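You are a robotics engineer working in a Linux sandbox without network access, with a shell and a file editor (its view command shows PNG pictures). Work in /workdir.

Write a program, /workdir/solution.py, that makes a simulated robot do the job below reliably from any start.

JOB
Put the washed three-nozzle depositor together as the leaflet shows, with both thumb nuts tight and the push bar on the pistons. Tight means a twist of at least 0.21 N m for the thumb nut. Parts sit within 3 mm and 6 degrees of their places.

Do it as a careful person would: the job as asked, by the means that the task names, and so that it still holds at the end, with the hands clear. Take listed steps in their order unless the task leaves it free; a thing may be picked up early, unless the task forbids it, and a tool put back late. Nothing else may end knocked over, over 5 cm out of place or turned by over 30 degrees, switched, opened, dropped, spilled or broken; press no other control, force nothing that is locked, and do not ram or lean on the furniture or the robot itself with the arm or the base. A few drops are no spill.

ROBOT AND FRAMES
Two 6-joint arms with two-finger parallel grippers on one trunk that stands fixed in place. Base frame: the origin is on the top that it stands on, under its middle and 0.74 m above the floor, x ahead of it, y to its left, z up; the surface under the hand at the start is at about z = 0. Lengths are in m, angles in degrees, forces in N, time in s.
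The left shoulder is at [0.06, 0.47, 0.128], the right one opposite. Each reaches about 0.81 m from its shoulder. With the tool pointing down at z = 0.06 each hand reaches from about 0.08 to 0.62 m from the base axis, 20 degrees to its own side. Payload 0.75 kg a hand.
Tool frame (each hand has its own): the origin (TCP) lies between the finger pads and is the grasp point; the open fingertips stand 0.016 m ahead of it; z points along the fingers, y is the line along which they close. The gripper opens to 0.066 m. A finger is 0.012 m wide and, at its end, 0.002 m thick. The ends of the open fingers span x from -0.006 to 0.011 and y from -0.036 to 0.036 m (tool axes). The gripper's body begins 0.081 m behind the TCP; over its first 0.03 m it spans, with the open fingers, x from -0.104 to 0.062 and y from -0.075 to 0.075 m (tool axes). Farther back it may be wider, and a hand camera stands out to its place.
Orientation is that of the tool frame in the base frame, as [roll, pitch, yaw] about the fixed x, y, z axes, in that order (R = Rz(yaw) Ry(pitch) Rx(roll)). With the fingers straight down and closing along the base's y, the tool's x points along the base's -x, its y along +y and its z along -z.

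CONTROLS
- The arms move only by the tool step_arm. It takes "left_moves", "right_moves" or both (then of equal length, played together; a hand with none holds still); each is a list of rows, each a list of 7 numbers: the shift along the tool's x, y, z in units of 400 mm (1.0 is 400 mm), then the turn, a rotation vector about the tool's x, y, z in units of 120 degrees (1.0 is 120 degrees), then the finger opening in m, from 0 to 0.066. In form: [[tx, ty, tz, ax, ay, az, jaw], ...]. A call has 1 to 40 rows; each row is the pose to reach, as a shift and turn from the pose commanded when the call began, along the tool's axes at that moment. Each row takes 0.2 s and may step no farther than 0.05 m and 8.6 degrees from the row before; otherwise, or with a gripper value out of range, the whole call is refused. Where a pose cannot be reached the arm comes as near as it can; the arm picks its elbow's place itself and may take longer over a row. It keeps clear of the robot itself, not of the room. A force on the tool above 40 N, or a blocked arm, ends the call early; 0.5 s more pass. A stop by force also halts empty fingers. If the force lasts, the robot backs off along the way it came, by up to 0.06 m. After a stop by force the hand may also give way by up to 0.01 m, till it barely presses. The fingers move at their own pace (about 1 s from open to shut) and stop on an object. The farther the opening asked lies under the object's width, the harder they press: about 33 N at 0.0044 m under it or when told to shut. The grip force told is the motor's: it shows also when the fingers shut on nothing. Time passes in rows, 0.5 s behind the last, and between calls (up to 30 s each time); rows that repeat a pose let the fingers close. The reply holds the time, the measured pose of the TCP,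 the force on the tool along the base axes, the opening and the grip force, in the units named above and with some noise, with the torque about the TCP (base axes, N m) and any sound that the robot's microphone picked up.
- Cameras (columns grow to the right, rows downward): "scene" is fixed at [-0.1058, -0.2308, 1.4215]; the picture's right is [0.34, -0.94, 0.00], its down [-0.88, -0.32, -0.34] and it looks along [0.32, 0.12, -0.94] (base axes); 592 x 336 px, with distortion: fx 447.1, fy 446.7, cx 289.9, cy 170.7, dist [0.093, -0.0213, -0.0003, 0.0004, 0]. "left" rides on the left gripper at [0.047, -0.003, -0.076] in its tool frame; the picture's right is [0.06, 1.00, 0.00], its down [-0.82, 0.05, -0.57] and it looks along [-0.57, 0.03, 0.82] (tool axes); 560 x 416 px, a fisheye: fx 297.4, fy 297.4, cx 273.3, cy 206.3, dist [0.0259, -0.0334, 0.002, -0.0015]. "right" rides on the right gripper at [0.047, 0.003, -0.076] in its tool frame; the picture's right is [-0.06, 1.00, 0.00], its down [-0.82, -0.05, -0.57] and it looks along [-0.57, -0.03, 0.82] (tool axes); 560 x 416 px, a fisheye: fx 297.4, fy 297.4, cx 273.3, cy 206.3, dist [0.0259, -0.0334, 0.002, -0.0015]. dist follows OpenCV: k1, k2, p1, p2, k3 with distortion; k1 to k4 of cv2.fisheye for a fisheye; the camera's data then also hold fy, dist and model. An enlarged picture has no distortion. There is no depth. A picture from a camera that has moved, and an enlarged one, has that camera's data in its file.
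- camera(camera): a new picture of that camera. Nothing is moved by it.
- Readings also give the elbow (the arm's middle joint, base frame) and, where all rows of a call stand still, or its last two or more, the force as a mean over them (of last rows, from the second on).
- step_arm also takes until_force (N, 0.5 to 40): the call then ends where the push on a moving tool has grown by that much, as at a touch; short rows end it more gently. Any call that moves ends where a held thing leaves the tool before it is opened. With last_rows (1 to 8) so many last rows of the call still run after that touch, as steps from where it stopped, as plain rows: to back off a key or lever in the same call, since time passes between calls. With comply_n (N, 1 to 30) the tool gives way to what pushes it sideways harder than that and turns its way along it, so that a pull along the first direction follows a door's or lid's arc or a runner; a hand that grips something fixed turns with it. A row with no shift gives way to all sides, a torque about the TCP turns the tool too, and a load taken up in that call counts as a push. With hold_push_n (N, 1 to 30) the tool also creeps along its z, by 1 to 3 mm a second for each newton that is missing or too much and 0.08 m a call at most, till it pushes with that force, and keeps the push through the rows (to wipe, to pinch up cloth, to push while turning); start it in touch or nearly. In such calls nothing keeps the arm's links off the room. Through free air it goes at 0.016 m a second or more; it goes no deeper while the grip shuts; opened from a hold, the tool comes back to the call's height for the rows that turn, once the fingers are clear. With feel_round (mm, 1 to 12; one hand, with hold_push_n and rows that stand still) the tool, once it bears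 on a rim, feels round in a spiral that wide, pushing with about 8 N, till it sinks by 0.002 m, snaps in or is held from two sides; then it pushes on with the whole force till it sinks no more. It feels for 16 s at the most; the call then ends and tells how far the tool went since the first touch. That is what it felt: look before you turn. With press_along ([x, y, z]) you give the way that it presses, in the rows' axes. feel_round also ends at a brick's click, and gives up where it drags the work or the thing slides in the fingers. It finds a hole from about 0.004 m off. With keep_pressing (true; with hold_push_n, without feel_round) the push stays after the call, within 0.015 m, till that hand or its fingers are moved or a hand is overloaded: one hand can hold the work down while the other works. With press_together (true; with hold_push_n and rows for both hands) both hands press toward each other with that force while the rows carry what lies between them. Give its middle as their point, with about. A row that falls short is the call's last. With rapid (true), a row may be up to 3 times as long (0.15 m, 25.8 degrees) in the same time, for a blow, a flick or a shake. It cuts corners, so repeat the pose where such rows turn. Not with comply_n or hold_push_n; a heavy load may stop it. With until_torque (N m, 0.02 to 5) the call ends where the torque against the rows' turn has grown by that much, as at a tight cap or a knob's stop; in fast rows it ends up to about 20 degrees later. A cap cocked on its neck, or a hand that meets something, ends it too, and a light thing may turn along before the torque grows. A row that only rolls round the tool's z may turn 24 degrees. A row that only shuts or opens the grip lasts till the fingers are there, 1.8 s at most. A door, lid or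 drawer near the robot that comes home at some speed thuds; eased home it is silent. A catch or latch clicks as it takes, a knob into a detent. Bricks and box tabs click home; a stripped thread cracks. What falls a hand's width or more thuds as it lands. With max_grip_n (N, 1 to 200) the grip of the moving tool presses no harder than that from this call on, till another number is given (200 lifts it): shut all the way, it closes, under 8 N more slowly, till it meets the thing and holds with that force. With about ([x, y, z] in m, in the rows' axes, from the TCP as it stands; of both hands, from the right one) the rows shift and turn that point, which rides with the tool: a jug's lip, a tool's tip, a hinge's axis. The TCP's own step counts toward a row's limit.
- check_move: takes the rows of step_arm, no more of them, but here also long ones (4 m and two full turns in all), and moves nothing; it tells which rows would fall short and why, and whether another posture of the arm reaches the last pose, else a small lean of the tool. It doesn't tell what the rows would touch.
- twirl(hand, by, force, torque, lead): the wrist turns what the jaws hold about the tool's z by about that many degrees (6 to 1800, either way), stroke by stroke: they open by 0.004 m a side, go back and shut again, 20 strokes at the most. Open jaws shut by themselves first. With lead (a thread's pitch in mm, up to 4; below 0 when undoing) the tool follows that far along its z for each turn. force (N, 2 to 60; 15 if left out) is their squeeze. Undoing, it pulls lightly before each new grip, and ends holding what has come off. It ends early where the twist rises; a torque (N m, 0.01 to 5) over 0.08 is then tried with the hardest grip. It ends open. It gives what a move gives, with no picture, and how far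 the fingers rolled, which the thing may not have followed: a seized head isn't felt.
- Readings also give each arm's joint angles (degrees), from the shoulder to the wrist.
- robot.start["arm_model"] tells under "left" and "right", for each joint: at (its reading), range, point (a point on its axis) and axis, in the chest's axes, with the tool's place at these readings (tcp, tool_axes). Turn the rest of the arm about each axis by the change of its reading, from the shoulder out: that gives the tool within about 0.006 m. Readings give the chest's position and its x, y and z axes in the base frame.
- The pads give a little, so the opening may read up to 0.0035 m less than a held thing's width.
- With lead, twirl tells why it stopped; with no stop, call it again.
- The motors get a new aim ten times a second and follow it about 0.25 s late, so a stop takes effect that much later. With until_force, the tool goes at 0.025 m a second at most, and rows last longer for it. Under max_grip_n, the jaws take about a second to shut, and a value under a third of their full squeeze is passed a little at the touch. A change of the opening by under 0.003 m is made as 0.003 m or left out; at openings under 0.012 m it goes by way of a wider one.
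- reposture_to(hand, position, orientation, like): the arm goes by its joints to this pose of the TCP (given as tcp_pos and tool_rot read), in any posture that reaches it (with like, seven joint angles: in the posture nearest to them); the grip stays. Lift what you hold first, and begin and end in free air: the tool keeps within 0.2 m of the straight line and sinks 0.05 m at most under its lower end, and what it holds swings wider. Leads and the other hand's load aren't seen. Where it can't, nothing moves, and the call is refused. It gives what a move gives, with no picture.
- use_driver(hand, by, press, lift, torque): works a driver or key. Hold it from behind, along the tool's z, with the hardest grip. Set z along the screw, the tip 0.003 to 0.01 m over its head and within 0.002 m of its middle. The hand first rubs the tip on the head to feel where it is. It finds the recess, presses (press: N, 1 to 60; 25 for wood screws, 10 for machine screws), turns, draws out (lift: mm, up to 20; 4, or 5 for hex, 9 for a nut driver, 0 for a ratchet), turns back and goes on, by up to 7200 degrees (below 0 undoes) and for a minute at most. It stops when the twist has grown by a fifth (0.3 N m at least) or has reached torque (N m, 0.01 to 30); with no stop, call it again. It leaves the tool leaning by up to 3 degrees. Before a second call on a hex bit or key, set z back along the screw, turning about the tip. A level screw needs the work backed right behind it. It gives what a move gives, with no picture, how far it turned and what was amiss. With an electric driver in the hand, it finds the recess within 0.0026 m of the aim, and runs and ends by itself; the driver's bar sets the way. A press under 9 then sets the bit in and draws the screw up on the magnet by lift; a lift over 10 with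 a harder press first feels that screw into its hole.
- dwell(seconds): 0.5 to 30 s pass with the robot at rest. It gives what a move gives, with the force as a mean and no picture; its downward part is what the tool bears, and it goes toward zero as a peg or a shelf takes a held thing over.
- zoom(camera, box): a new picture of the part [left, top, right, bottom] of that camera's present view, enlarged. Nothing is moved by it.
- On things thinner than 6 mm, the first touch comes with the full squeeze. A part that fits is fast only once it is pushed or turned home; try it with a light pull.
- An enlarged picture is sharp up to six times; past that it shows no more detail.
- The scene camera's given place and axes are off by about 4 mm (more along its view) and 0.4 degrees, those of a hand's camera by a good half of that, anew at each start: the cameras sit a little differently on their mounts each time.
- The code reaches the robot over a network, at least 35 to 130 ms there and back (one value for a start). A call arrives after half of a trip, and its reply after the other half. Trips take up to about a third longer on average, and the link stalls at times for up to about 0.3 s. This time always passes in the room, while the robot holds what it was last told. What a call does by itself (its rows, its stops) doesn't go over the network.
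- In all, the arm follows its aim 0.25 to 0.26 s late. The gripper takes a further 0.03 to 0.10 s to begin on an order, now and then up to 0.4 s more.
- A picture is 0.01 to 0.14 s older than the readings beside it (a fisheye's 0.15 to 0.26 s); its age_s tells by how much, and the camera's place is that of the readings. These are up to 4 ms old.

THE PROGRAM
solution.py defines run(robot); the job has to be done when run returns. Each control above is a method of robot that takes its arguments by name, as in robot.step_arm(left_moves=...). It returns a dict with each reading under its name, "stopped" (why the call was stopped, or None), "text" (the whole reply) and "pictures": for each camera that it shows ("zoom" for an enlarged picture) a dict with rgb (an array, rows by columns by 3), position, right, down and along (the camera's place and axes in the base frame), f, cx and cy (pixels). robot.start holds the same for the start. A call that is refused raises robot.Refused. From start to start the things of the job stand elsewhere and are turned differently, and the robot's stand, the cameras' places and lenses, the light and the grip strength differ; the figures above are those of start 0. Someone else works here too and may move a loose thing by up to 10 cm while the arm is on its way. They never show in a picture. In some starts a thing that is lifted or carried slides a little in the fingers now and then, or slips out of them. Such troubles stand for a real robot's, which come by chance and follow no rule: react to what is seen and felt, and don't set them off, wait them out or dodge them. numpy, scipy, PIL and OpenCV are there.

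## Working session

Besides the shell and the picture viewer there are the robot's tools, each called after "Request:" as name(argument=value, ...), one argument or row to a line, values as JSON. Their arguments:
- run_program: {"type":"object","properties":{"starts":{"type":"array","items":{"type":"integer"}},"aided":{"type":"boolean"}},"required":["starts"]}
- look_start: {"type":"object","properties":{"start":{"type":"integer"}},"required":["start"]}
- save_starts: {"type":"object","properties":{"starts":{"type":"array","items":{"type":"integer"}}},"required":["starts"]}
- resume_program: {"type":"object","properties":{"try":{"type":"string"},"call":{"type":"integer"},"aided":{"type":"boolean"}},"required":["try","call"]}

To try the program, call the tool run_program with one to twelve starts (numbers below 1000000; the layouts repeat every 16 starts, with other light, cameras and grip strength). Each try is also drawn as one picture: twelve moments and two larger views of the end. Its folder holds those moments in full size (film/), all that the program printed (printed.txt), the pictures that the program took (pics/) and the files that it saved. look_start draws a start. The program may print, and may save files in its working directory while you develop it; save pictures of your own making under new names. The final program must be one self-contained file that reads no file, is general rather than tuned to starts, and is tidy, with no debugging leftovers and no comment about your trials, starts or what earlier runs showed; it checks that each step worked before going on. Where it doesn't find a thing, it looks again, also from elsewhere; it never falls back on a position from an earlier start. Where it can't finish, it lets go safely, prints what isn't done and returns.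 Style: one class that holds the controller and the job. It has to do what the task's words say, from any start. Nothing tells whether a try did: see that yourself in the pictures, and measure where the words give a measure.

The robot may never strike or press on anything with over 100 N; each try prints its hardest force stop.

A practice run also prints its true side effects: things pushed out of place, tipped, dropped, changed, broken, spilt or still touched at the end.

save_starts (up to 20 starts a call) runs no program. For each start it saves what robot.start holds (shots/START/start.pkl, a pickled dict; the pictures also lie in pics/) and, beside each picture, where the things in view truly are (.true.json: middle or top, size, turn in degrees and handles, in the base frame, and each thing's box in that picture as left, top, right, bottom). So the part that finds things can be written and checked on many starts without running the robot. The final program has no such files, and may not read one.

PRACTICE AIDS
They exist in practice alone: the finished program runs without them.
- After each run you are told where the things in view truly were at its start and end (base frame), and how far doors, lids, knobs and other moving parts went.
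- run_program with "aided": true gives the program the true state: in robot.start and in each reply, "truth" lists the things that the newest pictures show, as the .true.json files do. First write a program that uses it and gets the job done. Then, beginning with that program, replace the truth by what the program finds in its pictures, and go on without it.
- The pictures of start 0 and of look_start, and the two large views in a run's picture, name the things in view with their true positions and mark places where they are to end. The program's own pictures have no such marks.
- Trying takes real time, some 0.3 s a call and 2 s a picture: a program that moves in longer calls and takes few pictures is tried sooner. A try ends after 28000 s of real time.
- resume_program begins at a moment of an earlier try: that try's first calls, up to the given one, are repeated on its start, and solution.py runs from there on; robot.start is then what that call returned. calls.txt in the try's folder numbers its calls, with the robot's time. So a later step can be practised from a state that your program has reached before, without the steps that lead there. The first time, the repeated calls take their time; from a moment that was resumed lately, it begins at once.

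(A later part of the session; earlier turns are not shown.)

```bash
cd /workdir && cat dev/h_moves.py
```

```text
    # ------------------------------------------------------------ choosing how to move a part

    def place(self, seat):
        return self.where(self.frame) @ seat.pose if seat.on_frame else seat.pose

    def holds(self, form, T, rise, ignore=(), extra=0.0, overhung=False):
        """For each arm and grip: the cost of holding a part at T, lifting it by rise and backing off, and the tool's pose."""
        grips = GRIPS[form.name]
        tools = T @ spins_of(form)[:, None] @ np.array([grip.tool for grip in grips])
        back = -tools[..., :3, 2] * np.array([grip.back for grip in grips])[:, None]
        out = way_out(tools) * overhung
        stages = np.stack([poses(tools[..., :3, 3] + shift, tools[..., :3, :3]) for shift in (0, back / 2, back, out + Z * rise / 2, out + Z * rise)])
        costs = []
        for arm in self.arms:
            q = self.joints(arm, stages)
            cost = np.maximum(strain(q[0]), 0.5 * strain(q).max(axis=0)) + self.bad_luck(tools)
            cost[(np.abs(q - q[0]).max(axis=(0, -1)) > 0.8) | (tools[..., 2, 2] > 0.1)] = np.inf
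            checked = np.zeros(cost.shape, bool)
            while (due := ~checked & np.isfinite(cost) & (cost <= np.sort(cost, axis=0)[:3].max(axis=0))
                   & ~np.take_along_axis(checked, cost.argmin(axis=0)[None], axis=0)).any():
                room = self.clearance(arm, q[:, due], hand_balls(grips[0].opening / MM), extra, ignore).min(axis=0)
                cost[due] += np.where(room.min(axis=-1) < 0.3, np.inf, 0.4 * ((2.5 - room).clip(0) ** 2).sum(axis=-1))
                checked |= due
            costs.append(cost)
        return np.min(costs, axis=1), tools[np.argmin(costs, axis=1), np.arange(len(grips))]

    def bad_luck(self, tools):
        """A cost for tool poses like those in which something has gone wrong."""
        return sum(np.exp(-(((tools - failed) / (0.7, 0.7, 0.7, 0.04)) ** 2).sum(axis=(-2, -1))) for failed in self.mishaps)

    def overhung(self, thing):
        """Whether a part lies under the rack or the frame."""
        outline = apply(self.where(thing), thing.form.corners)
        outline[:, 2] = outline[:, 2].max()
        furniture = [(self.where(other), other.form.solids) for other in self.things if other.form in FURNITURE]
        return outline[0, 2] < 0.05 and blocked(outline.mean(axis=0) + Z, outline, furniture).any()

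    def stances(self, thing):
        """The poses that a thing may be said to have: some parts are the same either way up."""
        T, form = self.where(thing), thing.form
        flipped = T @ pose(Z * form.height, turn(X * np.pi))
        if not form.round:
            return [T if T[2, 2] > 0 else flipped]
        return [axial_pose(each[:3, 3], each[:3, 2]) for each in ([T, flipped] if form is BARREL else [T])]

    def room_for(self, thing, T):
        """The least gap between the other things and this one, were it at each of the poses T."""
        points = balls_of(thing.form)[:, :3] @ np.swapaxes(T[..., :3, :3], -1, -2) + T[..., None, :3, 3]
        others = [(self.where(other), other.form) for other in self.things if thing not in (other, other.parent)]
        return np.min([gaps(points, *other, 0.06).min(axis=-1) for other in others + [(np.eye(4), MAST), (np.eye(4), BASES)]], axis=0)

    def rests(self, thing, tilts):
        """Free places on the table for a thing: some between the arms, and one near each."""
        spots = np.array(box(np.arange(0.1, 0.5, 0.025), np.arange(-0.45, 0.41, 0.025), (0,)))
        ways = rests_of(thing.form, tilts)
        candidates = poses(spots[:, None] + ways[:, :3, 3], ways[:, :3, :3])
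        room = self.room_for(thing, candidates)
        free = room > 0.025
        crowding = 2 * (0.06 - room.max(axis=1)).clip(0)
        reach = np.array([np.linalg.norm((spots - arm.shoulder)[:, :2], axis=1) for arm in self.arms])
        chosen = []
        for rank, count in ((reach.max(axis=0), 5), (abs(reach[0] - 0.36), 1), (abs(reach[1] - 0.36), 1)):
            for _ in range(count):
                taken = (np.linalg.norm(spots[:, None] - spots[chosen], axis=2) < 0.045).any(axis=1)
                chosen.append(np.where(free.any(axis=1) & ~taken, rank + crowding, np.inf).argmin())
        return [Record(pose=T, entry=0.0, safe=np.inf, on_frame=False, cost=1 - T[2, 2]) for T in candidates[chosen][free[chosen]]]

    def route(self, thing, seat, by_table):
        """The cheapest way to take a thing to its seat, or first to a rest from where it can better be taken there."""
        form, stances = thing.form, self.stances(thing)
        grips = GRIPS[form.name]
        own = np.array([grip.cost for grip in grips])
        picks = [self.holds(form, stance, 0.04, overhung=self.overhung(thing)) for stance in stances]
        picking = np.min([cost for cost, _ in picks], axis=0) + own

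        def leg(to, cost, tools, later):
            a, k = np.unravel_index((picking + cost).argmin(), cost.shape)
            s = np.argmin([costs[a, k] for costs, _ in picks])
            return Record(cost=(picking + cost)[a, k] + later, thing=thing, arm=self.arms[a], grip=grips[k],
                          stance=stances[s], tool=picks[s][1][a, k], seat=to, end=tools[a, k])

        seating, tools = self.holds(form, self.place(seat), seat.entry + 0.02, [thing], 2 * MM)
        if form is NUT:
            elbows = np.array([self.joints(arm, each)[:, 2] for arm, each in zip(self.arms, tools)])
            seating += [12 * grip.tilt ** 2 for grip in grips] + (55 * DEG - elbows).clip(0) / (5 * DEG)
        best = leg(seat, seating, tools, 0)
        if by_table and best.cost > picking.min() + seating.min() + RELAY:
            for rest in self.rests(thing, RESTING_TILTS[form]):
                resting, tools = self.holds(form, rest.pose, 0.04, [thing])
                later = min((resting + own + seating).min(), 30 + 10 * angle(rest.pose[:3, 2], Z))
                best = min(best, leg(rest, resting, tools, later + rest.cost + RELAY), key=lambda way: way.cost)
        return best

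    # ------------------------------------------------------------ picking and placing

    @staticmethod
    def following(form, old, new, tool):
        """Where a tool pose goes when the part that it holds goes from old to new, a round part without spinning."""
        R = swing(old[:3, 2], new[:3, 2]) @ old[:3, :3] if form.round else new[:3, :3]
        return pose(new[:3, 3], R) @ inverse(old) @ tool

    def pick(self, plan):
        """Take a thing as planned; False if it lies otherwise than the plan has it."""
        arm, grip, thing = plan.arm, plan.grip, plan.thing
        self.trouble, self.tried = plan.stance[:3, 3], [plan.tool]
        if thing.parent is None:
            self.assume(thing, plan.stance, self.covariance[thing.slot, thing.slot] + self.slacks(thing)[1])
        before = self.where(thing)
        for back in (grip.back + 0.025, grip.back):
            q = self.joints(arm, plan.tool @ pose(-Z * back))
            if np.isfinite(strain(q)):
                break
        arm.jaw = grip.opening
        self.travel(arm, q)
        if not self.look(arm, [thing])[0]:
            raise Setback(f"the {thing.form.name} is no longer where it was")
        goal = self.following(thing.form, before, self.where(thing), plan.tool)
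        if np.linalg.norm(apply(goal, grip.pinch) - apply(plan.tool, grip.pinch)) > 0.012 or angle(goal[:3, 2], plan.tool[:3, 2]) > 9 * DEG:
            return False
        self.line(arm, goal @ pose(-Z * (grip.back - 0.004)))
        self.settle(arm, goal @ pose(-Z * (grip.back - 0.004)), grip.pinch, 2.5 * MM)
        if not self.line(arm, goal @ pose(-Z * 0.004)):
            self.settle(arm, goal, grip.pinch, 1.0 * MM)
            self.grip(arm, 0)
        if arm.jaw > 0 or abs(arm.opening - grip.width + 2 * MM) > 4 * MM:
            self.grip(arm, grip.opening)
            self.line(arm, goal @ pose(-Z * grip.back))
            raise Setback(f"the fingers missed the {thing.form.name}")
        arm.held, arm.grasp, thing.grip, thing.stance = thing, arm.opening, grip, plan.stance
        in_hand = squeezed(thing.form, inverse(self.where(arm)) @ self.where(thing), grip)
        self.assume(thing, in_hand, spread_of(0.3, 0.5), arm)
        self.loosen(thing, 2 * self.slacks(thing)[1])
        return True

    def tool_over(self, plan, height):
        """The tool pose, close to the planned one, that holds the part at a height over its seat."""
        form, planned = plan.thing.form, plan.end @ plan.thing.pose
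        target = shifted(self.place(plan.seat), Z * height)
        if not form.round and planned[:3, 0] @ target[:3, 0] < 0:
            target = target @ flat_pose(0, 0, np.pi)
        return self.following(form, planned, target, plan.end)

    def height(self, plan):
        return self.where(plan.thing)[2, 3] - self.place(plan.seat)[2, 3]

    def seat_round(self, thing, margin):
        """The empty seat that a part is in, up to a margin over its entry, if there is one."""
        for seat in self.seats:
            x, y, z = apply(inverse(self.place(seat)), self.where(thing)[:3, 3])
            if seat.form is thing.form and not seat.thing and np.hypot(x, y) < 0.015 and -0.01 < z < seat.entry + margin:
                return seat
        return None

    def look_at_seat(self, arm, seat, things=()):
        """Look at a seat, fit the frame by itself or by its plate, and tell whether these things near it are seen."""
        self.trouble = self.place(seat)[:3, 3]
        points = [apply(self.where(thing), thing.form.corners) for thing in things]
        points.append(self.place(seat)[:3, 3] + box((-0.04, 0.04), (-0.04, 0.04), (seat.entry,)))
        marks = [self.frame] + [each.thing for each in self.seats if each.form is PLATE and each.thing] if seat.on_frame else []
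        seen = self.look(arm, [*marks, *things], np.vstack(points))
        if marks and not any(seen[:len(marks)]):
            raise Setback("the frame doesn't show where it was")
        return all(seen[len(marks):])

    def line_up(self, plan):
        """Bring the held part just over its entry, by looking at both."""
        arm, thing, entry = plan.arm, plan.thing, plan.seat.entry
        for height in (entry + 0.007, entry + 0.004):
            if not self.look_at_seat(arm, plan.seat, [thing]) or angle(self.tool_over(plan, 0)[:3, 2], plan.end[:3, 2]) > 25 * DEG:
                raise Setback(f"the {thing.form.name} isn't held as it was taken")
            self.settle(arm, self.tool_over(plan, height), thing.pose[:3, 3], np.array([1, 1, 2.5]) * MM)

    def lower(self, plan):
        """Take the held part down till it bears. Below its entry it is steered only if nothing else keeps it upright."""
        arm, entry, form = plan.arm, plan.seat.entry, plan.thing.form
        stalls, sliding, height = 0, np.inf, self.height(plan)
        while stalls < (1 if height < 2 * MM and form is not BAR else 3) and height > -3 * MM:
            step = np.clip(0.3 * min(height, abs(height - entry)), 3.5 * MM, 10 * MM)
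            steered = height > entry or form in (PISTON, BAR)
            goal = self.tool_over(plan, height - step) if steered else shifted(self.where(arm), -Z * step)
            if self.line(arm, goal, afresh=False):
                break
            stalls, height = (stalls + 1) * (height - self.height(plan) < 0.8 * MM), self.height(plan)
            sliding = min(sliding, arm.force[2])
            if stalls and arm.force[2] > max(sliding, 4) + 8:
                break

    def feel(self, arm):
        """Feel round with the held part for the hole under it."""
        here = self.where(arm)
        above, below = linkage(arm.shoulder, self.joints(arm, np.stack([here, shifted(here, -0.03 * Z)]))).tool
        down = unit(below[:3, 3] - above[:3, 3]) @ linkage(arm.shoulder, arm.aim).tool[:3, :3]
        self.send(arm, [np.eye(4)] * 3, hold_push_n=8, feel_round=3, press_along=[*map(float, down)])
        arm.aim = arm.q

    def let_go(self, arm):
        """Open the hand and back it off from what it held."""
        thing, arm.held = arm.held, None
        self.assume(thing, self.where(thing), spread_of(2, 2))
        self.grip(arm, thing.grip.opening)
        self.line(arm, self.where(arm) @ pose(-Z * thing.grip.back))

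    def lift(self, arm):
        """Raise the held part clear of what it stood on or in."""
        if self.overhung(arm.held):
            self.line(arm, shifted(self.where(arm), way_out(self.where(arm))))
        seat = self.seat_round(arm.held, 0)
        sunk = self.place(seat)[2, 3] + seat.entry - self.where(arm.held)[2, 3] if seat else 0
        self.line(arm, shifted(self.where(arm), Z * max(0.04, sunk + 0.02)))

    def carry_over(self, plan):
        """Take the held part to just over its seat, first looking from above the frame whether that is still there."""
        arm, seat = plan.arm, plan.seat
        self.lift(arm)
        self.tried = [plan.end]
        goal, balls = self.tool_over(plan, seat.entry + 0.02), self.bulk(arm)
        top = max(apply(self.where(thing), thing.form.corners)[:, 2].max() for thing in self.things if self.frame in (thing, thing.parent))
        rise = top + 0.01 - (apply(goal, balls[:, :3])[:, 2] - balls[:, 3]).min()
        if seat.on_frame and rise > 0.01:
            self.travel(arm, self.raised(arm, self.joints(arm, goal), goal[2, 3] + rise))
            self.look_at_seat(arm, seat)
        self.travel(arm, self.joints(arm, self.tool_over(plan, seat.entry + 0.02)))
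        self.trouble = self.place(seat)[:3, 3]

    def bring(self, plan):
        """Carry the held part to its seat, work it in and let go of it."""
        arm, seat, thing = plan.arm, plan.seat, plan.thing
        away = np.linalg.norm((self.where(thing) - self.place(seat))[:2, 3])
        inside = seat.on_frame and away < 0.008 and self.height(plan) < max(seat.safe, 0.7 * seat.entry)
        if inside:
            self.line(arm, self.tool_over(plan, self.height(plan) + 2 * MM))
            self.lower(plan)
        else:
            self.carry_over(plan)
        for _ in range(0 if inside else 5):
            self.line_up(plan)
            self.lower(plan)
            if self.height(plan) > seat.safe:
                stuck_at = self.height(plan)
                self.feel(arm)
                if thing.form is PISTON and self.height(plan) < stuck_at - 4 * MM:
                    self.lower(plan)
            if self.height(plan) < seat.safe:
                inside = True
                break
            self.line(arm, shifted(self.where(arm), Z * (seat.entry + 0.015 - self.height(plan))))
            self.loosen(self.frame, self.slacks(self.frame)[1])
        if not inside:
            raise Setback(f"the {thing.form.name} won't go into its place")
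        self.let_go(arm)

    def check_seat(self, seat, thing, arm=None):
        """Look whether a part sits well in its seat, and note it there if so. One that shows from no side is forgotten."""
        form, seat.thing = thing.form, None
        home = shifted(seat.pose, Z * THREAD * (form is NUT))
        slack = spread_of((3, 3, 1.5) if form is BAR else (0.5, 0.5, 1.5), 1.5 if form in (PISTON, BAR) else 0.7)
        for widening, arm in zip((1, 1, 9), (arm, None, None)):
            self.assume(thing, home, widening * slack, self.frame)
            self.loosen(self.frame, self.slacks(self.frame)[0])
            arm = arm or self.stand_over(self.place(seat)[:3, 3])
            if arm and self.look_at_seat(arm, seat, [thing]):
                break
        else:
            self.forget(thing)
            raise Setback(f"the {form.name} doesn't show in its place")
        top = apply(inverse(home) @ thing.pose, Z * form.height) - Z * form.height
        if max(np.linalg.norm(top[:2]), top[2]) < min(2 + 0.5 * seat.tries, 4.5) * MM and angle(thing.pose[:3, 2], Z) < 4 * DEG:
            seat.thing = thing
            if form not in (PISTON, BAR):
                self.assume(thing, home, spread_of((0.4, 0.4, 0.1), (0.1, 0.1, 0.3)), self.frame)
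        return seat.thing is thing
```

```bash
cd /workdir && cat dev/i_find.py dev/j_job.py dev/k_run.py
```

```text
    # ------------------------------------------------------------ finding things

    def stand_over(self, point):
        """Have a free hand look down at a point, from another side than of late; gives its arm, or None if neither can."""
        point = np.clip(point, (0.16, -0.42, 0), (0.5, 0.42, 0.15))
        used = [way for spot, way in self.looks[-30:] if np.linalg.norm((spot - point)[:2]) < 0.05]
        tilt, heading, roll = np.radians(box((2, 15, 30, 42), range(0, 360, 30), range(0, 360, 30))).T
        R = about(Z, heading) @ about(Y, -tilt) @ about(Z, roll - heading) @ DOWN
        tools = poses(point + R[..., 2] * (OVERLOOK - point[2]) / R[:, 2:, 2] - R[..., 0] * 0.047, R)
        cost = 1.5 * tilt ** 2 + 0.3 * np.sin(roll) ** 2 + sum(2 * np.exp(-((R[..., 2] - way) ** 2).sum(axis=1) / 0.12) for way in used)
        best = Record(cost=np.inf, arm=None)
        for arm in [arm for arm in self.arms if not arm.held]:
            q = self.joints(arm, tools)
            total = cost + 0.3 * strain(q) + 0.1 * np.abs(q - arm.q).sum(axis=1) + 0.3 * arm.parked
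            few = np.argsort(total)[:100]
            total = total[few] + np.where(self.clearance(arm, q[few], hand_balls(WIDE_OPEN), 0.02).min(axis=1) < 1, np.inf, 0)
            if total.min() < best.cost:
                k = few[total.argmin()]
                best = Record(cost=total.min(), arm=arm, q=q[k], way=R[k, :, 2])
        if best.arm:
            self.looks.append((point, best.way))
            best.arm.jaw = WIDE_OPEN * MM
            self.travel(best.arm, best.q)
        return best.arm

    def overview(self, arm):
        """A picture of all that the fingers don't hide."""
        return self.view(arm, apply(self.where(arm.camera), 0.3 * np.array(box((-0.72, 0.72), (-1.5, -0.06), (1,)))), 0)

    def sight(self, view):
        """What a view shows that isn't known yet, once the landmarks in it have told where its camera was."""
        arm = view.arm
        self.recall(view)
        for thing in [thing for thing in self.things if thing.form.name in LANDMARKS] + [arm.hand]:
            self.measure(view, arm, thing)
        sight = sight_of(view, self.where(arm.camera), [(self.where(arm), arm.hand.form.solids), (np.eye(4), MAST.solids + BASES.solids)])
        for thing in self.things:
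            explain(sight, self.where(thing), thing.form)
        return sight

    def scene(self):
        return [(self.where(thing), thing.form) for thing in self.things]

    def missing(self, form):
        return KINDS[form].count - sum(thing.form is form for thing in self.things)

    def study(self, views):
        """Search the views for whatever is missing: large things first, and among the rest always the surest."""
        for forms, sure in ((DRAINERS, -1), ((LEAFLET, FRAME), 0), (PARTS, 0.6), (PARTS, 0.5), (PARTS, 0)):
            sights, found = [self.sight(view) for view in views if any(map(self.missing, forms))], {}
            while sights:
                for form in forms:
                    if self.missing(form) and form not in found:
                        found[form] = [each for each in search(form, sights, self.scene(), self.rng)[:1] if each.merit > sure]
                if not any(found.values()):
                    break
                best = max(sum(found.values(), []), key=lambda each: each.merit)
                self.adopt(best)
                for sight in sights:
                    explain(sight, best.fit.pose, best.form)
                found = {form: each for form, each in found.items()
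                         if not each or gaps(apply(each[0].pose, form.corners), best.pose, best.form, 0.02).min() > 0.01}

    def adopt(self, found):
        form, T = found.form, found.fit.pose
        if form in DRAINERS:
            view = found.sights[0].view
            self.recall(view)
            found.fit.seen_at = self.where(view.arm.camera) @ inverse(found.sights[0].camera) @ found.fit.seen_at
            self.absorb(view.arm, self.new_thing(form, found.pose, spread_of((20, 20, 0.1), (0.03, 0.03, 5))), found.fit)
        elif form in FURNITURE:
            thing = self.new_thing(form, flat_pose(*T[:2, 3], yaw_of(T)), spread_of((2, 2, 0.1), (0.03, 0.03, 1)))
            self.frame = thing if form is FRAME else self.frame
        else:
            self.new_thing(form, T, spread_of(2, 4) if found.free else spread_of((1.5, 1.5, 0.5), (0.2, 0.2, 1.5)))

    def review(self, views, thing):
        """If a large thing doesn't show where it was, search for it nearby."""
        supports = []
        for view in views:
            self.recall(view)
            supports.append(self.measure(view, view.arm, thing, self.slacks(thing)))
        if not any(supports) or max(filter(None, supports)) > SEEN:
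            return
        self.things.remove(thing)
        found = search(thing.form, [self.sight(view) for view in views], self.scene(), self.rng)
        self.things.append(thing)
        if found and found[0].fit.support > SEEN and np.linalg.norm((found[0].fit.pose - thing.pose)[:2, 3]) < 0.15:
            T = found[0].fit.pose
            turned_round = thing.form is FRAME and T[:3, 0] @ thing.pose[:3, 0] < 0
            self.assume(thing, flat_pose(*T[:2, 3], yaw_of(T) + np.pi * turned_round), spread_of((3, 3, 0.1), (0.03, 0.03, 1.5)))

    def survey(self, near=None):
        """Look round afresh near a point, and over the whole table while that leaves something missing."""
        views = []
        for spots in [SPOTS if near is None else [near[:2]] * 3, SPOTS, SPOTS]:
            views += [self.overview(arm) for arm in (self.stand_over((x, y, 0.02)) for x, y in spots) if arm]
            for thing in [thing for thing in self.things if thing.form.name not in LANDMARKS and thing.parent is None]:
                if spots is SPOTS or thing.form in PARTS and np.linalg.norm(self.where(thing)[:2, 3] - spots[0]) < 0.15:
                    self.forget(thing)
            for thing in [thing for thing in self.things if thing.form in FURNITURE]:
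                self.review(views, thing)
            self.study(views)
            self.rest()
            if not any(map(self.missing, KINDS)):
                return
        if not self.frame:
            raise Setback("the frame can't be found")

    def find_tilt(self, view, arm, nut):
        """A nut's outline is much the same at any tilt, so it is tried at many."""
        camera, T, _ = self.seen_from(arm, nut)
        sights, middle = [Record(view=view, camera=camera, bodies=self.bodies(arm, nut))], apply(T, Z * NUT_MIDDLE)
        guesses = [T] + [pose(middle, turn(Z * heading) @ turn(Y * tilt * DEG)) @ pose(-Z * NUT_MIDDLE)
                         for tilt, count in ((0, 1), (25, 6), (50, 9), (80, 12), (115, 9), (150, 5), (180, 1))
                         for heading in np.arange(count) * 2 * np.pi / count]
        best = Record(support=0, pose=T)
        for guess in guesses:
            to_origin = carried(middle, guess[:3, 3])
            found = fit(sights, guess, to_origin @ spread_of(2.5, 8) @ to_origin.T, NUT, self.rng)
            if found and found.support > best.support:
                best = found
        if best.support > WELL_SEEN:
            self.assume(nut, axial_pose(best.pose[:3, 3], best.pose[:3, 2]), spread_of(1, 1.5))

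    # ------------------------------------------------------------ the frame

    def stud_costs(self, T):
        """For frame poses T: how hard it is for each arm to turn a nut on each stud."""
        tops = np.stack([(T @ (x * MM, 0, 0.172, 1))[..., :3] for x in STUDS], axis=-2)
        q = np.stack([self.joints(arm, poses(tops, DOWN)) for arm in self.arms])
        near_trunk = ((0.19 - np.linalg.norm(tops[..., :2], axis=-1)).clip(0) / 0.04) ** 2
        return 2 * strain(q * (1, 1, 1, 1, 1, 0)) + near_trunk

    def awkwardness(self, T):
        """For frame poses T: a cost of putting on the nuts, which lie on the left, and the plate and bar, on the right."""
        left, right = self.stud_costs(T)
        cost = np.minimum(left, right + 0.4).sum(axis=-1)
        for form, height in ((PLATE, 0.175), (BAR, 0.215)):
            grips = GRIPS[form.name]
            tools = T[:, None, None] @ pose(Z * height) @ spins_of(form)[:, None] @ np.array([grip.tool for grip in grips])
            left, right = [(strain(self.joints(arm, tools)) + [grip.cost for grip in grips]).min(axis=(1, 2)) for arm in self.arms]
            cost += np.minimum(left + 2 * RELAY, right)
        return np.minimum(cost, 100)

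    def frame_move(self):
        """A plan to slide the frame to where the hands can work on it with ease; None if it had better stay."""
        T, grips = self.where(self.frame), GRIPS[FRAME.name]
        start = np.array([*T[:2, 3], yaw_of(T)])
        goals = np.array(box(np.arange(0.18, 0.35, 0.015), np.arange(-0.02, 0.09, 0.015), start[2] + np.radians(np.arange(-100, 101, 10))))

        def flat(rows):
            return poses(rows * (1, 1, 0), about(Z, rows[..., 2]))

        costs = self.awkwardness(flat(goals)) + 0.8 + np.abs(goals - start) @ (2, 2, 0.4)
        own = np.array([grip.cost for grip in grips])
        least, best = self.awkwardness(T[None])[0], None
        for k in np.argsort(costs)[:400]:
            if costs[k] >= least:
                break
            path = flat(np.linspace(start, goals[k], 8))
            room = self.room_for(self.frame, path)
            if room.min() < min(room[0], 0.012) or room[-1] < 0.015:
                continue
            tools = path[:, None, None] @ spins_of(FRAME)[:, None] @ np.array([grip.tool for grip in grips])
            for arm in self.arms:
                q = self.joints(arm, tools)
                cost = costs[k] + 30 * max(0.04 - room[-1], 0) + 0.3 * strain(q).max(axis=0) + own + self.bad_luck(tools[0])
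                cost[(np.abs(np.diff(q, axis=0)).max(axis=(0, -1)) > 0.6) | (np.abs(q[..., 5]).max(axis=0) > 140 * DEG)] = np.inf
                fine = cost < least
                if fine.any():
                    cost[fine] += np.where(self.clearance(arm, q[0, fine], hand_balls(WIDE_OPEN)).min(axis=-1) < 0.8, np.inf, 0)
                spin, g = np.unravel_index(cost.argmin(), cost.shape)
                if cost[spin, g] < least:
                    least, best = cost[spin, g], Record(thing=self.frame, arm=arm, grip=grips[g], stance=T, tool=tools[0, spin, g],
                                                        end=tools[-1, spin, g], seat=Record(pose=path[-1], on_frame=False))
        return best

    def slide_frame(self, plan):
        """Ease the frame's weight and slide it. It twists in the fingers, so it is looked at and the hand goes on."""
        arm, frame, nominal = plan.arm, self.frame, self.frame.pose
        self.line(arm, shifted(self.where(arm), Z * 0.008))
        for _ in range(3):
            if self.line(arm, self.tool_over(plan, 0.008), step=0.004):
                break
            to_origin = carried(plan.grip.pinch, frame.pose[:3, 3])
            upright = self.where(arm)[2, :3]
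            twist = spread_of(2, 1.5)
            twist[3:, 3:] += np.outer(upright, upright) * (10 * DEG) ** 2
            self.loosen(frame, to_origin @ twist @ to_origin.T)
            self.look(arm, [frame])
            miss = step_between(self.where(frame), self.where(frame) @ inverse(frame.pose) @ inverse(self.where(arm))
                                @ self.tool_over(plan, 0) @ frame.pose)
            if np.linalg.norm(miss[:2]) < 0.006 and abs(miss[5]) < 4 * DEG:
                break
        T = self.where(frame)
        T = flat_pose(*T[:2, 3], yaw_of(T))
        self.line(arm, shifted(self.where(arm), -Z * 0.008))
        self.line(arm, T @ inverse(nominal))
        self.let_go(arm)
        self.assume(frame, T, spread_of((3, 3, 0.1), (0.03, 0.03, 3)))
        if not self.look(arm, [frame])[0]:
            raise Setback("the frame isn't where it was put")

    def set_frame(self):
        for _ in range(4):
            plan = self.frame_move()
            if plan is None:
                return
            if self.pick(plan):
                self.slide_frame(plan)

    # ------------------------------------------------------------ the nuts

    def roll(self, arm, by, step=23 * DEG, axis=0.0, lead=0.0, **options):
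        """Turn the wrist about a line along the tool's z, at x = axis, advancing by lead for each turn."""
        while abs(by) > 1e-6:
            part = np.clip(by, -min(170 * DEG, 39 * step), min(170 * DEG, 39 * step))
            angles = np.linspace(0, part, 2 + int(abs(part) / step))[1:]
            stopped = self.send(arm, poses(X * axis + Z * lead * angles[:, None] / (2 * np.pi), about(Z, angles)) @ pose(-X * axis), **options)
            if stopped:
                return stopped
            by -= part
        return None

    def reach_nut(self, seat):
        """Put the open fingers of the better arm round a nut; gives the arm and the wrist's free range."""
        nut, side = seat.thing, int(seat.pose[0, 3] > 0)
        arm = self.arms[np.argmin(self.stud_costs(self.where(self.frame))[:, side])]
        self.trouble = self.where(nut)[:3, 3]
        rolls = np.radians(np.arange(-160, 161, 10))
        q = np.tile(self.joints(arm, pose(self.place(seat)[:3, 3] + Z * NUT_GRIP, DOWN)), (len(rolls), 1))
        q[:, 5] = rolls
        below = [thing for thing in self.things if self.frame in (thing, thing.parent)]
        free = np.isfinite(strain(q)) & (self.clearance(arm, q, hand_balls(44), ignore=below).min(axis=1) > 0.5)
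        runs = np.flatnonzero(np.diff(np.r_[False, free, False])).reshape(-1, 2) - (0, 1)
        if not len(runs) or np.diff(runs).max() < 6:
            raise Setback("a stud is out of reach")
        first, last = rolls[runs[np.diff(runs).argmax()]]
        q = self.joints(arm, pose(self.where(nut)[:3, 3] + Z * (NUT_GRIP + 0.028), DOWN))
        arm.jaw = 44 * MM
        self.travel(arm, np.r_[q[:5], first].clip(LOWEST, HIGHEST))
        self.centre_on(arm, seat, 0, 0.02, 2 * MM)
        self.line(arm, shifted(self.where(arm), -Z * 0.018))
        return arm, first, last

    def centre_on(self, arm, seat, axis, above, tolerance):
        """Look at the frame, which creeps while the nuts are turned, and set the hand upright over a nut."""
        self.loosen(self.frame, self.slacks(self.frame)[0])
        self.look_at_seat(arm, seat)
        R = self.where(arm)[:3, :3]
        goal = pose(self.where(seat.thing)[:3, 3] + Z * (NUT_GRIP + above), swing(R[:, 2], -Z) @ R) @ pose(-X * axis)
        self.line(arm, goal)
        self.settle(arm, goal, np.zeros(3), np.array([1, 1, 1.6]) * tolerance)

    def stroke(self, arm, seat, first, by, force, **options):
        """Take a nut anew at that roll of the wrist and turn it down; gives why the turn ended early, if it did."""
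        nut, axis = seat.thing, (PAD_MIDDLE if force > 10 else 1.5) * MM
        self.grip(arm, 40 * MM)
        self.roll(arm, first - arm.aim[5])
        self.centre_on(arm, seat, axis, 0, 0.7 * MM)
        self.grip(arm, 0, force)
        if not 24 * MM < arm.opening < 32 * MM:
            raise Setback("the fingers missed a thumb nut")
        before = arm.q[5]
        stopped = self.roll(arm, by, axis=axis, lead=PITCH, **options)
        nut.pose[2, 3] = max(nut.pose[2, 3] - 0.985 * PITCH * (arm.q[5] - before) / (2 * np.pi), seat.pose[2, 3])
        return stopped

    def leave_nut(self, arm):
        self.grip(arm, 44 * MM)
        self.line(arm, shifted(self.where(arm), Z * 0.028))

    def run_down(self, seat):
        """Turn a nut, by count, till just short of the plate, which one nut alone would tip up."""
        arm, first, last = self.reach_nut(seat)
        near_enough = 0.1 * MM
        while (gap := seat.thing.pose[2, 3] - seat.pose[2, 3] - 0.4 * MM) > near_enough:
            if self.stroke(arm, seat, first, min(last - first, gap / PITCH * 2 * np.pi), 10, until_torque=0.15):
                near_enough += 0.7 * MM
        self.leave_nut(arm)

    def tighten(self, seat, twist):
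        """Turn a nut on till the wrist, which adds its own friction, reads that twist, or most of it before the fingers slip."""
        arm, first, last = self.reach_nut(seat)
        for _ in range(int(6 * np.pi / (last - first)) + 1):
            if self.stroke(arm, seat, first, last - first - 30 * DEG, 200, step=4 * DEG, until_torque=max(twist - 0.12, 0.1)):
                peak = 0
                for _ in range(15):
                    held = min(arm.twist, self.steady_twist(arm))
                    peak = max(peak, held)
                    if held >= twist or peak >= max(0.85 * twist, held + 0.08):
                        return self.leave_nut(arm)
                    self.roll(arm, 2 * DEG, axis=PAD_MIDDLE * MM)
        self.leave_nut(arm)
        raise Setback("a thumb nut doesn't come tight")

    def steady_twist(self, arm):
        self.rest()
        return arm.twist

    # ------------------------------------------------------------ the job

    def next_move(self, form, empty):
        """The part to take next and its seat: first any that is on the frame, else for the seat farthest from the parts."""
        things = [thing for thing in self.things if thing.form is form and thing not in [seat.thing for seat in self.seats]]
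        if not things:
            raise Setback(f"a {form.name} is missing")
        for thing in things:
            if gaps(apply(self.where(thing), form.corners), self.where(self.frame), FRAME, 0.01).min() < 0.004 or thing.parent:
                return thing, min(empty, key=lambda seat: np.linalg.norm((self.place(seat) - self.where(thing))[:2, 3]))
        side = np.sign(sum(self.where(thing)[1, 3] for thing in things))
        seat = min(empty, key=lambda seat: side * self.place(seat)[1, 3])
        return min(things, key=lambda thing: self.route(thing, seat, False).cost), seat

    def install(self, form):
        """Fill the seats for one kind of part, and look them over once more."""
        seats = [seat for seat in self.seats if seat.form is form]
        for _ in range(20):
            empty = [seat for seat in seats if not seat.thing]
            if not empty:
                arm = self.stand_over(self.where(self.frame)[:3, 3] + Z * seats[0].pose[2, 3])
                if all(self.check_seat(seat, seat.thing, arm) for seat in seats):
                    return
                continue
            thing, seat = self.next_move(form, empty)
            if thing.parent and self.check_seat(seat, thing):
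                continue
            plan = self.route(thing, seat, not thing.parent)
            if not np.isfinite(plan.cost):
                self.trouble, seat.tries = self.where(thing)[:3, 3], seat.tries + bool(thing.parent)
                raise Setback(f"a {form.name} is out of reach")
            if not self.pick(plan):
                continue
            self.bring(plan)
            if plan.seat is seat:
                seat.tries += 1
                self.check_seat(seat, thing, plan.arm)
            elif not self.look(plan.arm, [thing])[0]:
                raise Setback(f"the {form.name} didn't stay where it was put")
        raise Setback(f"a {form.name} won't sit right")

    def recover(self):
        """Let things come to rest, free the hands and look round again."""
        self.rest(2)
        for arm in self.arms:
            arm.grasp = arm.opening
            if arm.held and (arm.held is self.frame or arm.opening < EMPTY or self.seat_round(arm.held, -2 * MM)):
                self.trouble = self.where(arm.held)[:3, 3]
                self.let_go(arm)
            elif arm.held:
                self.lift(arm)
                self.survey(self.trouble)
                self.put_aside(arm)
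            elif arm.jaw == 0:
                self.leave_nut(arm)
        for thing in self.things:
            if thing.parent is None and (seat := self.seat_round(thing, 0.03)):
                self.assume(thing, seat.pose, spread_of(1, 1), self.frame)
        self.survey(self.trouble)

    def put_aside(self, arm):
        """Set the held part down on the table, if need be at the tilt that it was taken at."""
        thing, index = arm.held, self.arms.index(arm)
        k = GRIPS[thing.form.name].index(thing.grip)
        for tilts in (RESTING_TILTS[thing.form], (round(angle(thing.stance[:3, 2], Z) / DEG),)):
            options = [(self.holds(thing.form, rest.pose, 0.04, [thing]), rest) for rest in self.rests(thing, tilts)]
            (cost, tools), rest = min(options, key=lambda option: option[0][0][index, k] + 2 * option[1].cost - 3 * min(option[1].pose[0, 3], 0.2))
            if np.isfinite(cost[index, k]):
                plan = Record(arm=arm, thing=thing, seat=rest, end=tools[index, k])
                self.travel(arm, self.joints(arm, self.tool_over(plan, 0.04)))
                self.lower(plan)
                break
        self.trouble = self.where(thing)[:3, 3]
        self.let_go(arm)

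    def persist(self, step):
        """Do a step, taking stock after each setback; False if it fails time and again."""
        for attempt in range(8):
            try:
                if attempt:
                    self.recover()
                step()
                return True
            except (Setback, self.robot.Refused) as setback:
                print(f"Setback: {setback}.")
                self.mishaps, self.tried = self.mishaps + self.tried, []
        return False

    def steps(self):
        first, second = [seat for seat in self.seats if seat.form is NUT]
        return [("finding the parts", self.survey),
                ("standing the frame within reach", self.set_frame),
                ("the nozzles", lambda: self.install(NOZZLE)),
                ("the barrels", lambda: self.install(BARREL)),
                ("the clamp plate", lambda: self.install(PLATE)),
                ("the thumb nuts", lambda: self.install(NUT)),
                ("running down the first nut", lambda: self.run_down(first)),
                ("running down the second nut", lambda: self.run_down(second)),
                ("snugging the second nut", lambda: self.tighten(second, SNUG)),
                ("tightening the first nut", lambda: self.tighten(first, TIGHT)),
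                ("tightening the second nut", lambda: self.tighten(second, TIGHT)),
                ("the pistons", lambda: self.install(PISTON)),
                ("the push bar", lambda: self.install(BAR))]

    def assemble(self):
        steps = self.steps()
        while steps and self.persist(steps[0][1]):
            steps.pop(0)
        self.persist(self.stand_clear)
        print("Not done: " + ", ".join(name for name, _ in steps) + "." if steps else "The depositor is put together.")

    def stand_clear(self):
        if any(arm.jaw == 0 for arm in self.arms):
            raise Setback("a hand is still shut")
        for arm in self.arms:
            self.park(arm)


def run(robot):
    DepositorJob(robot).assemble()
```

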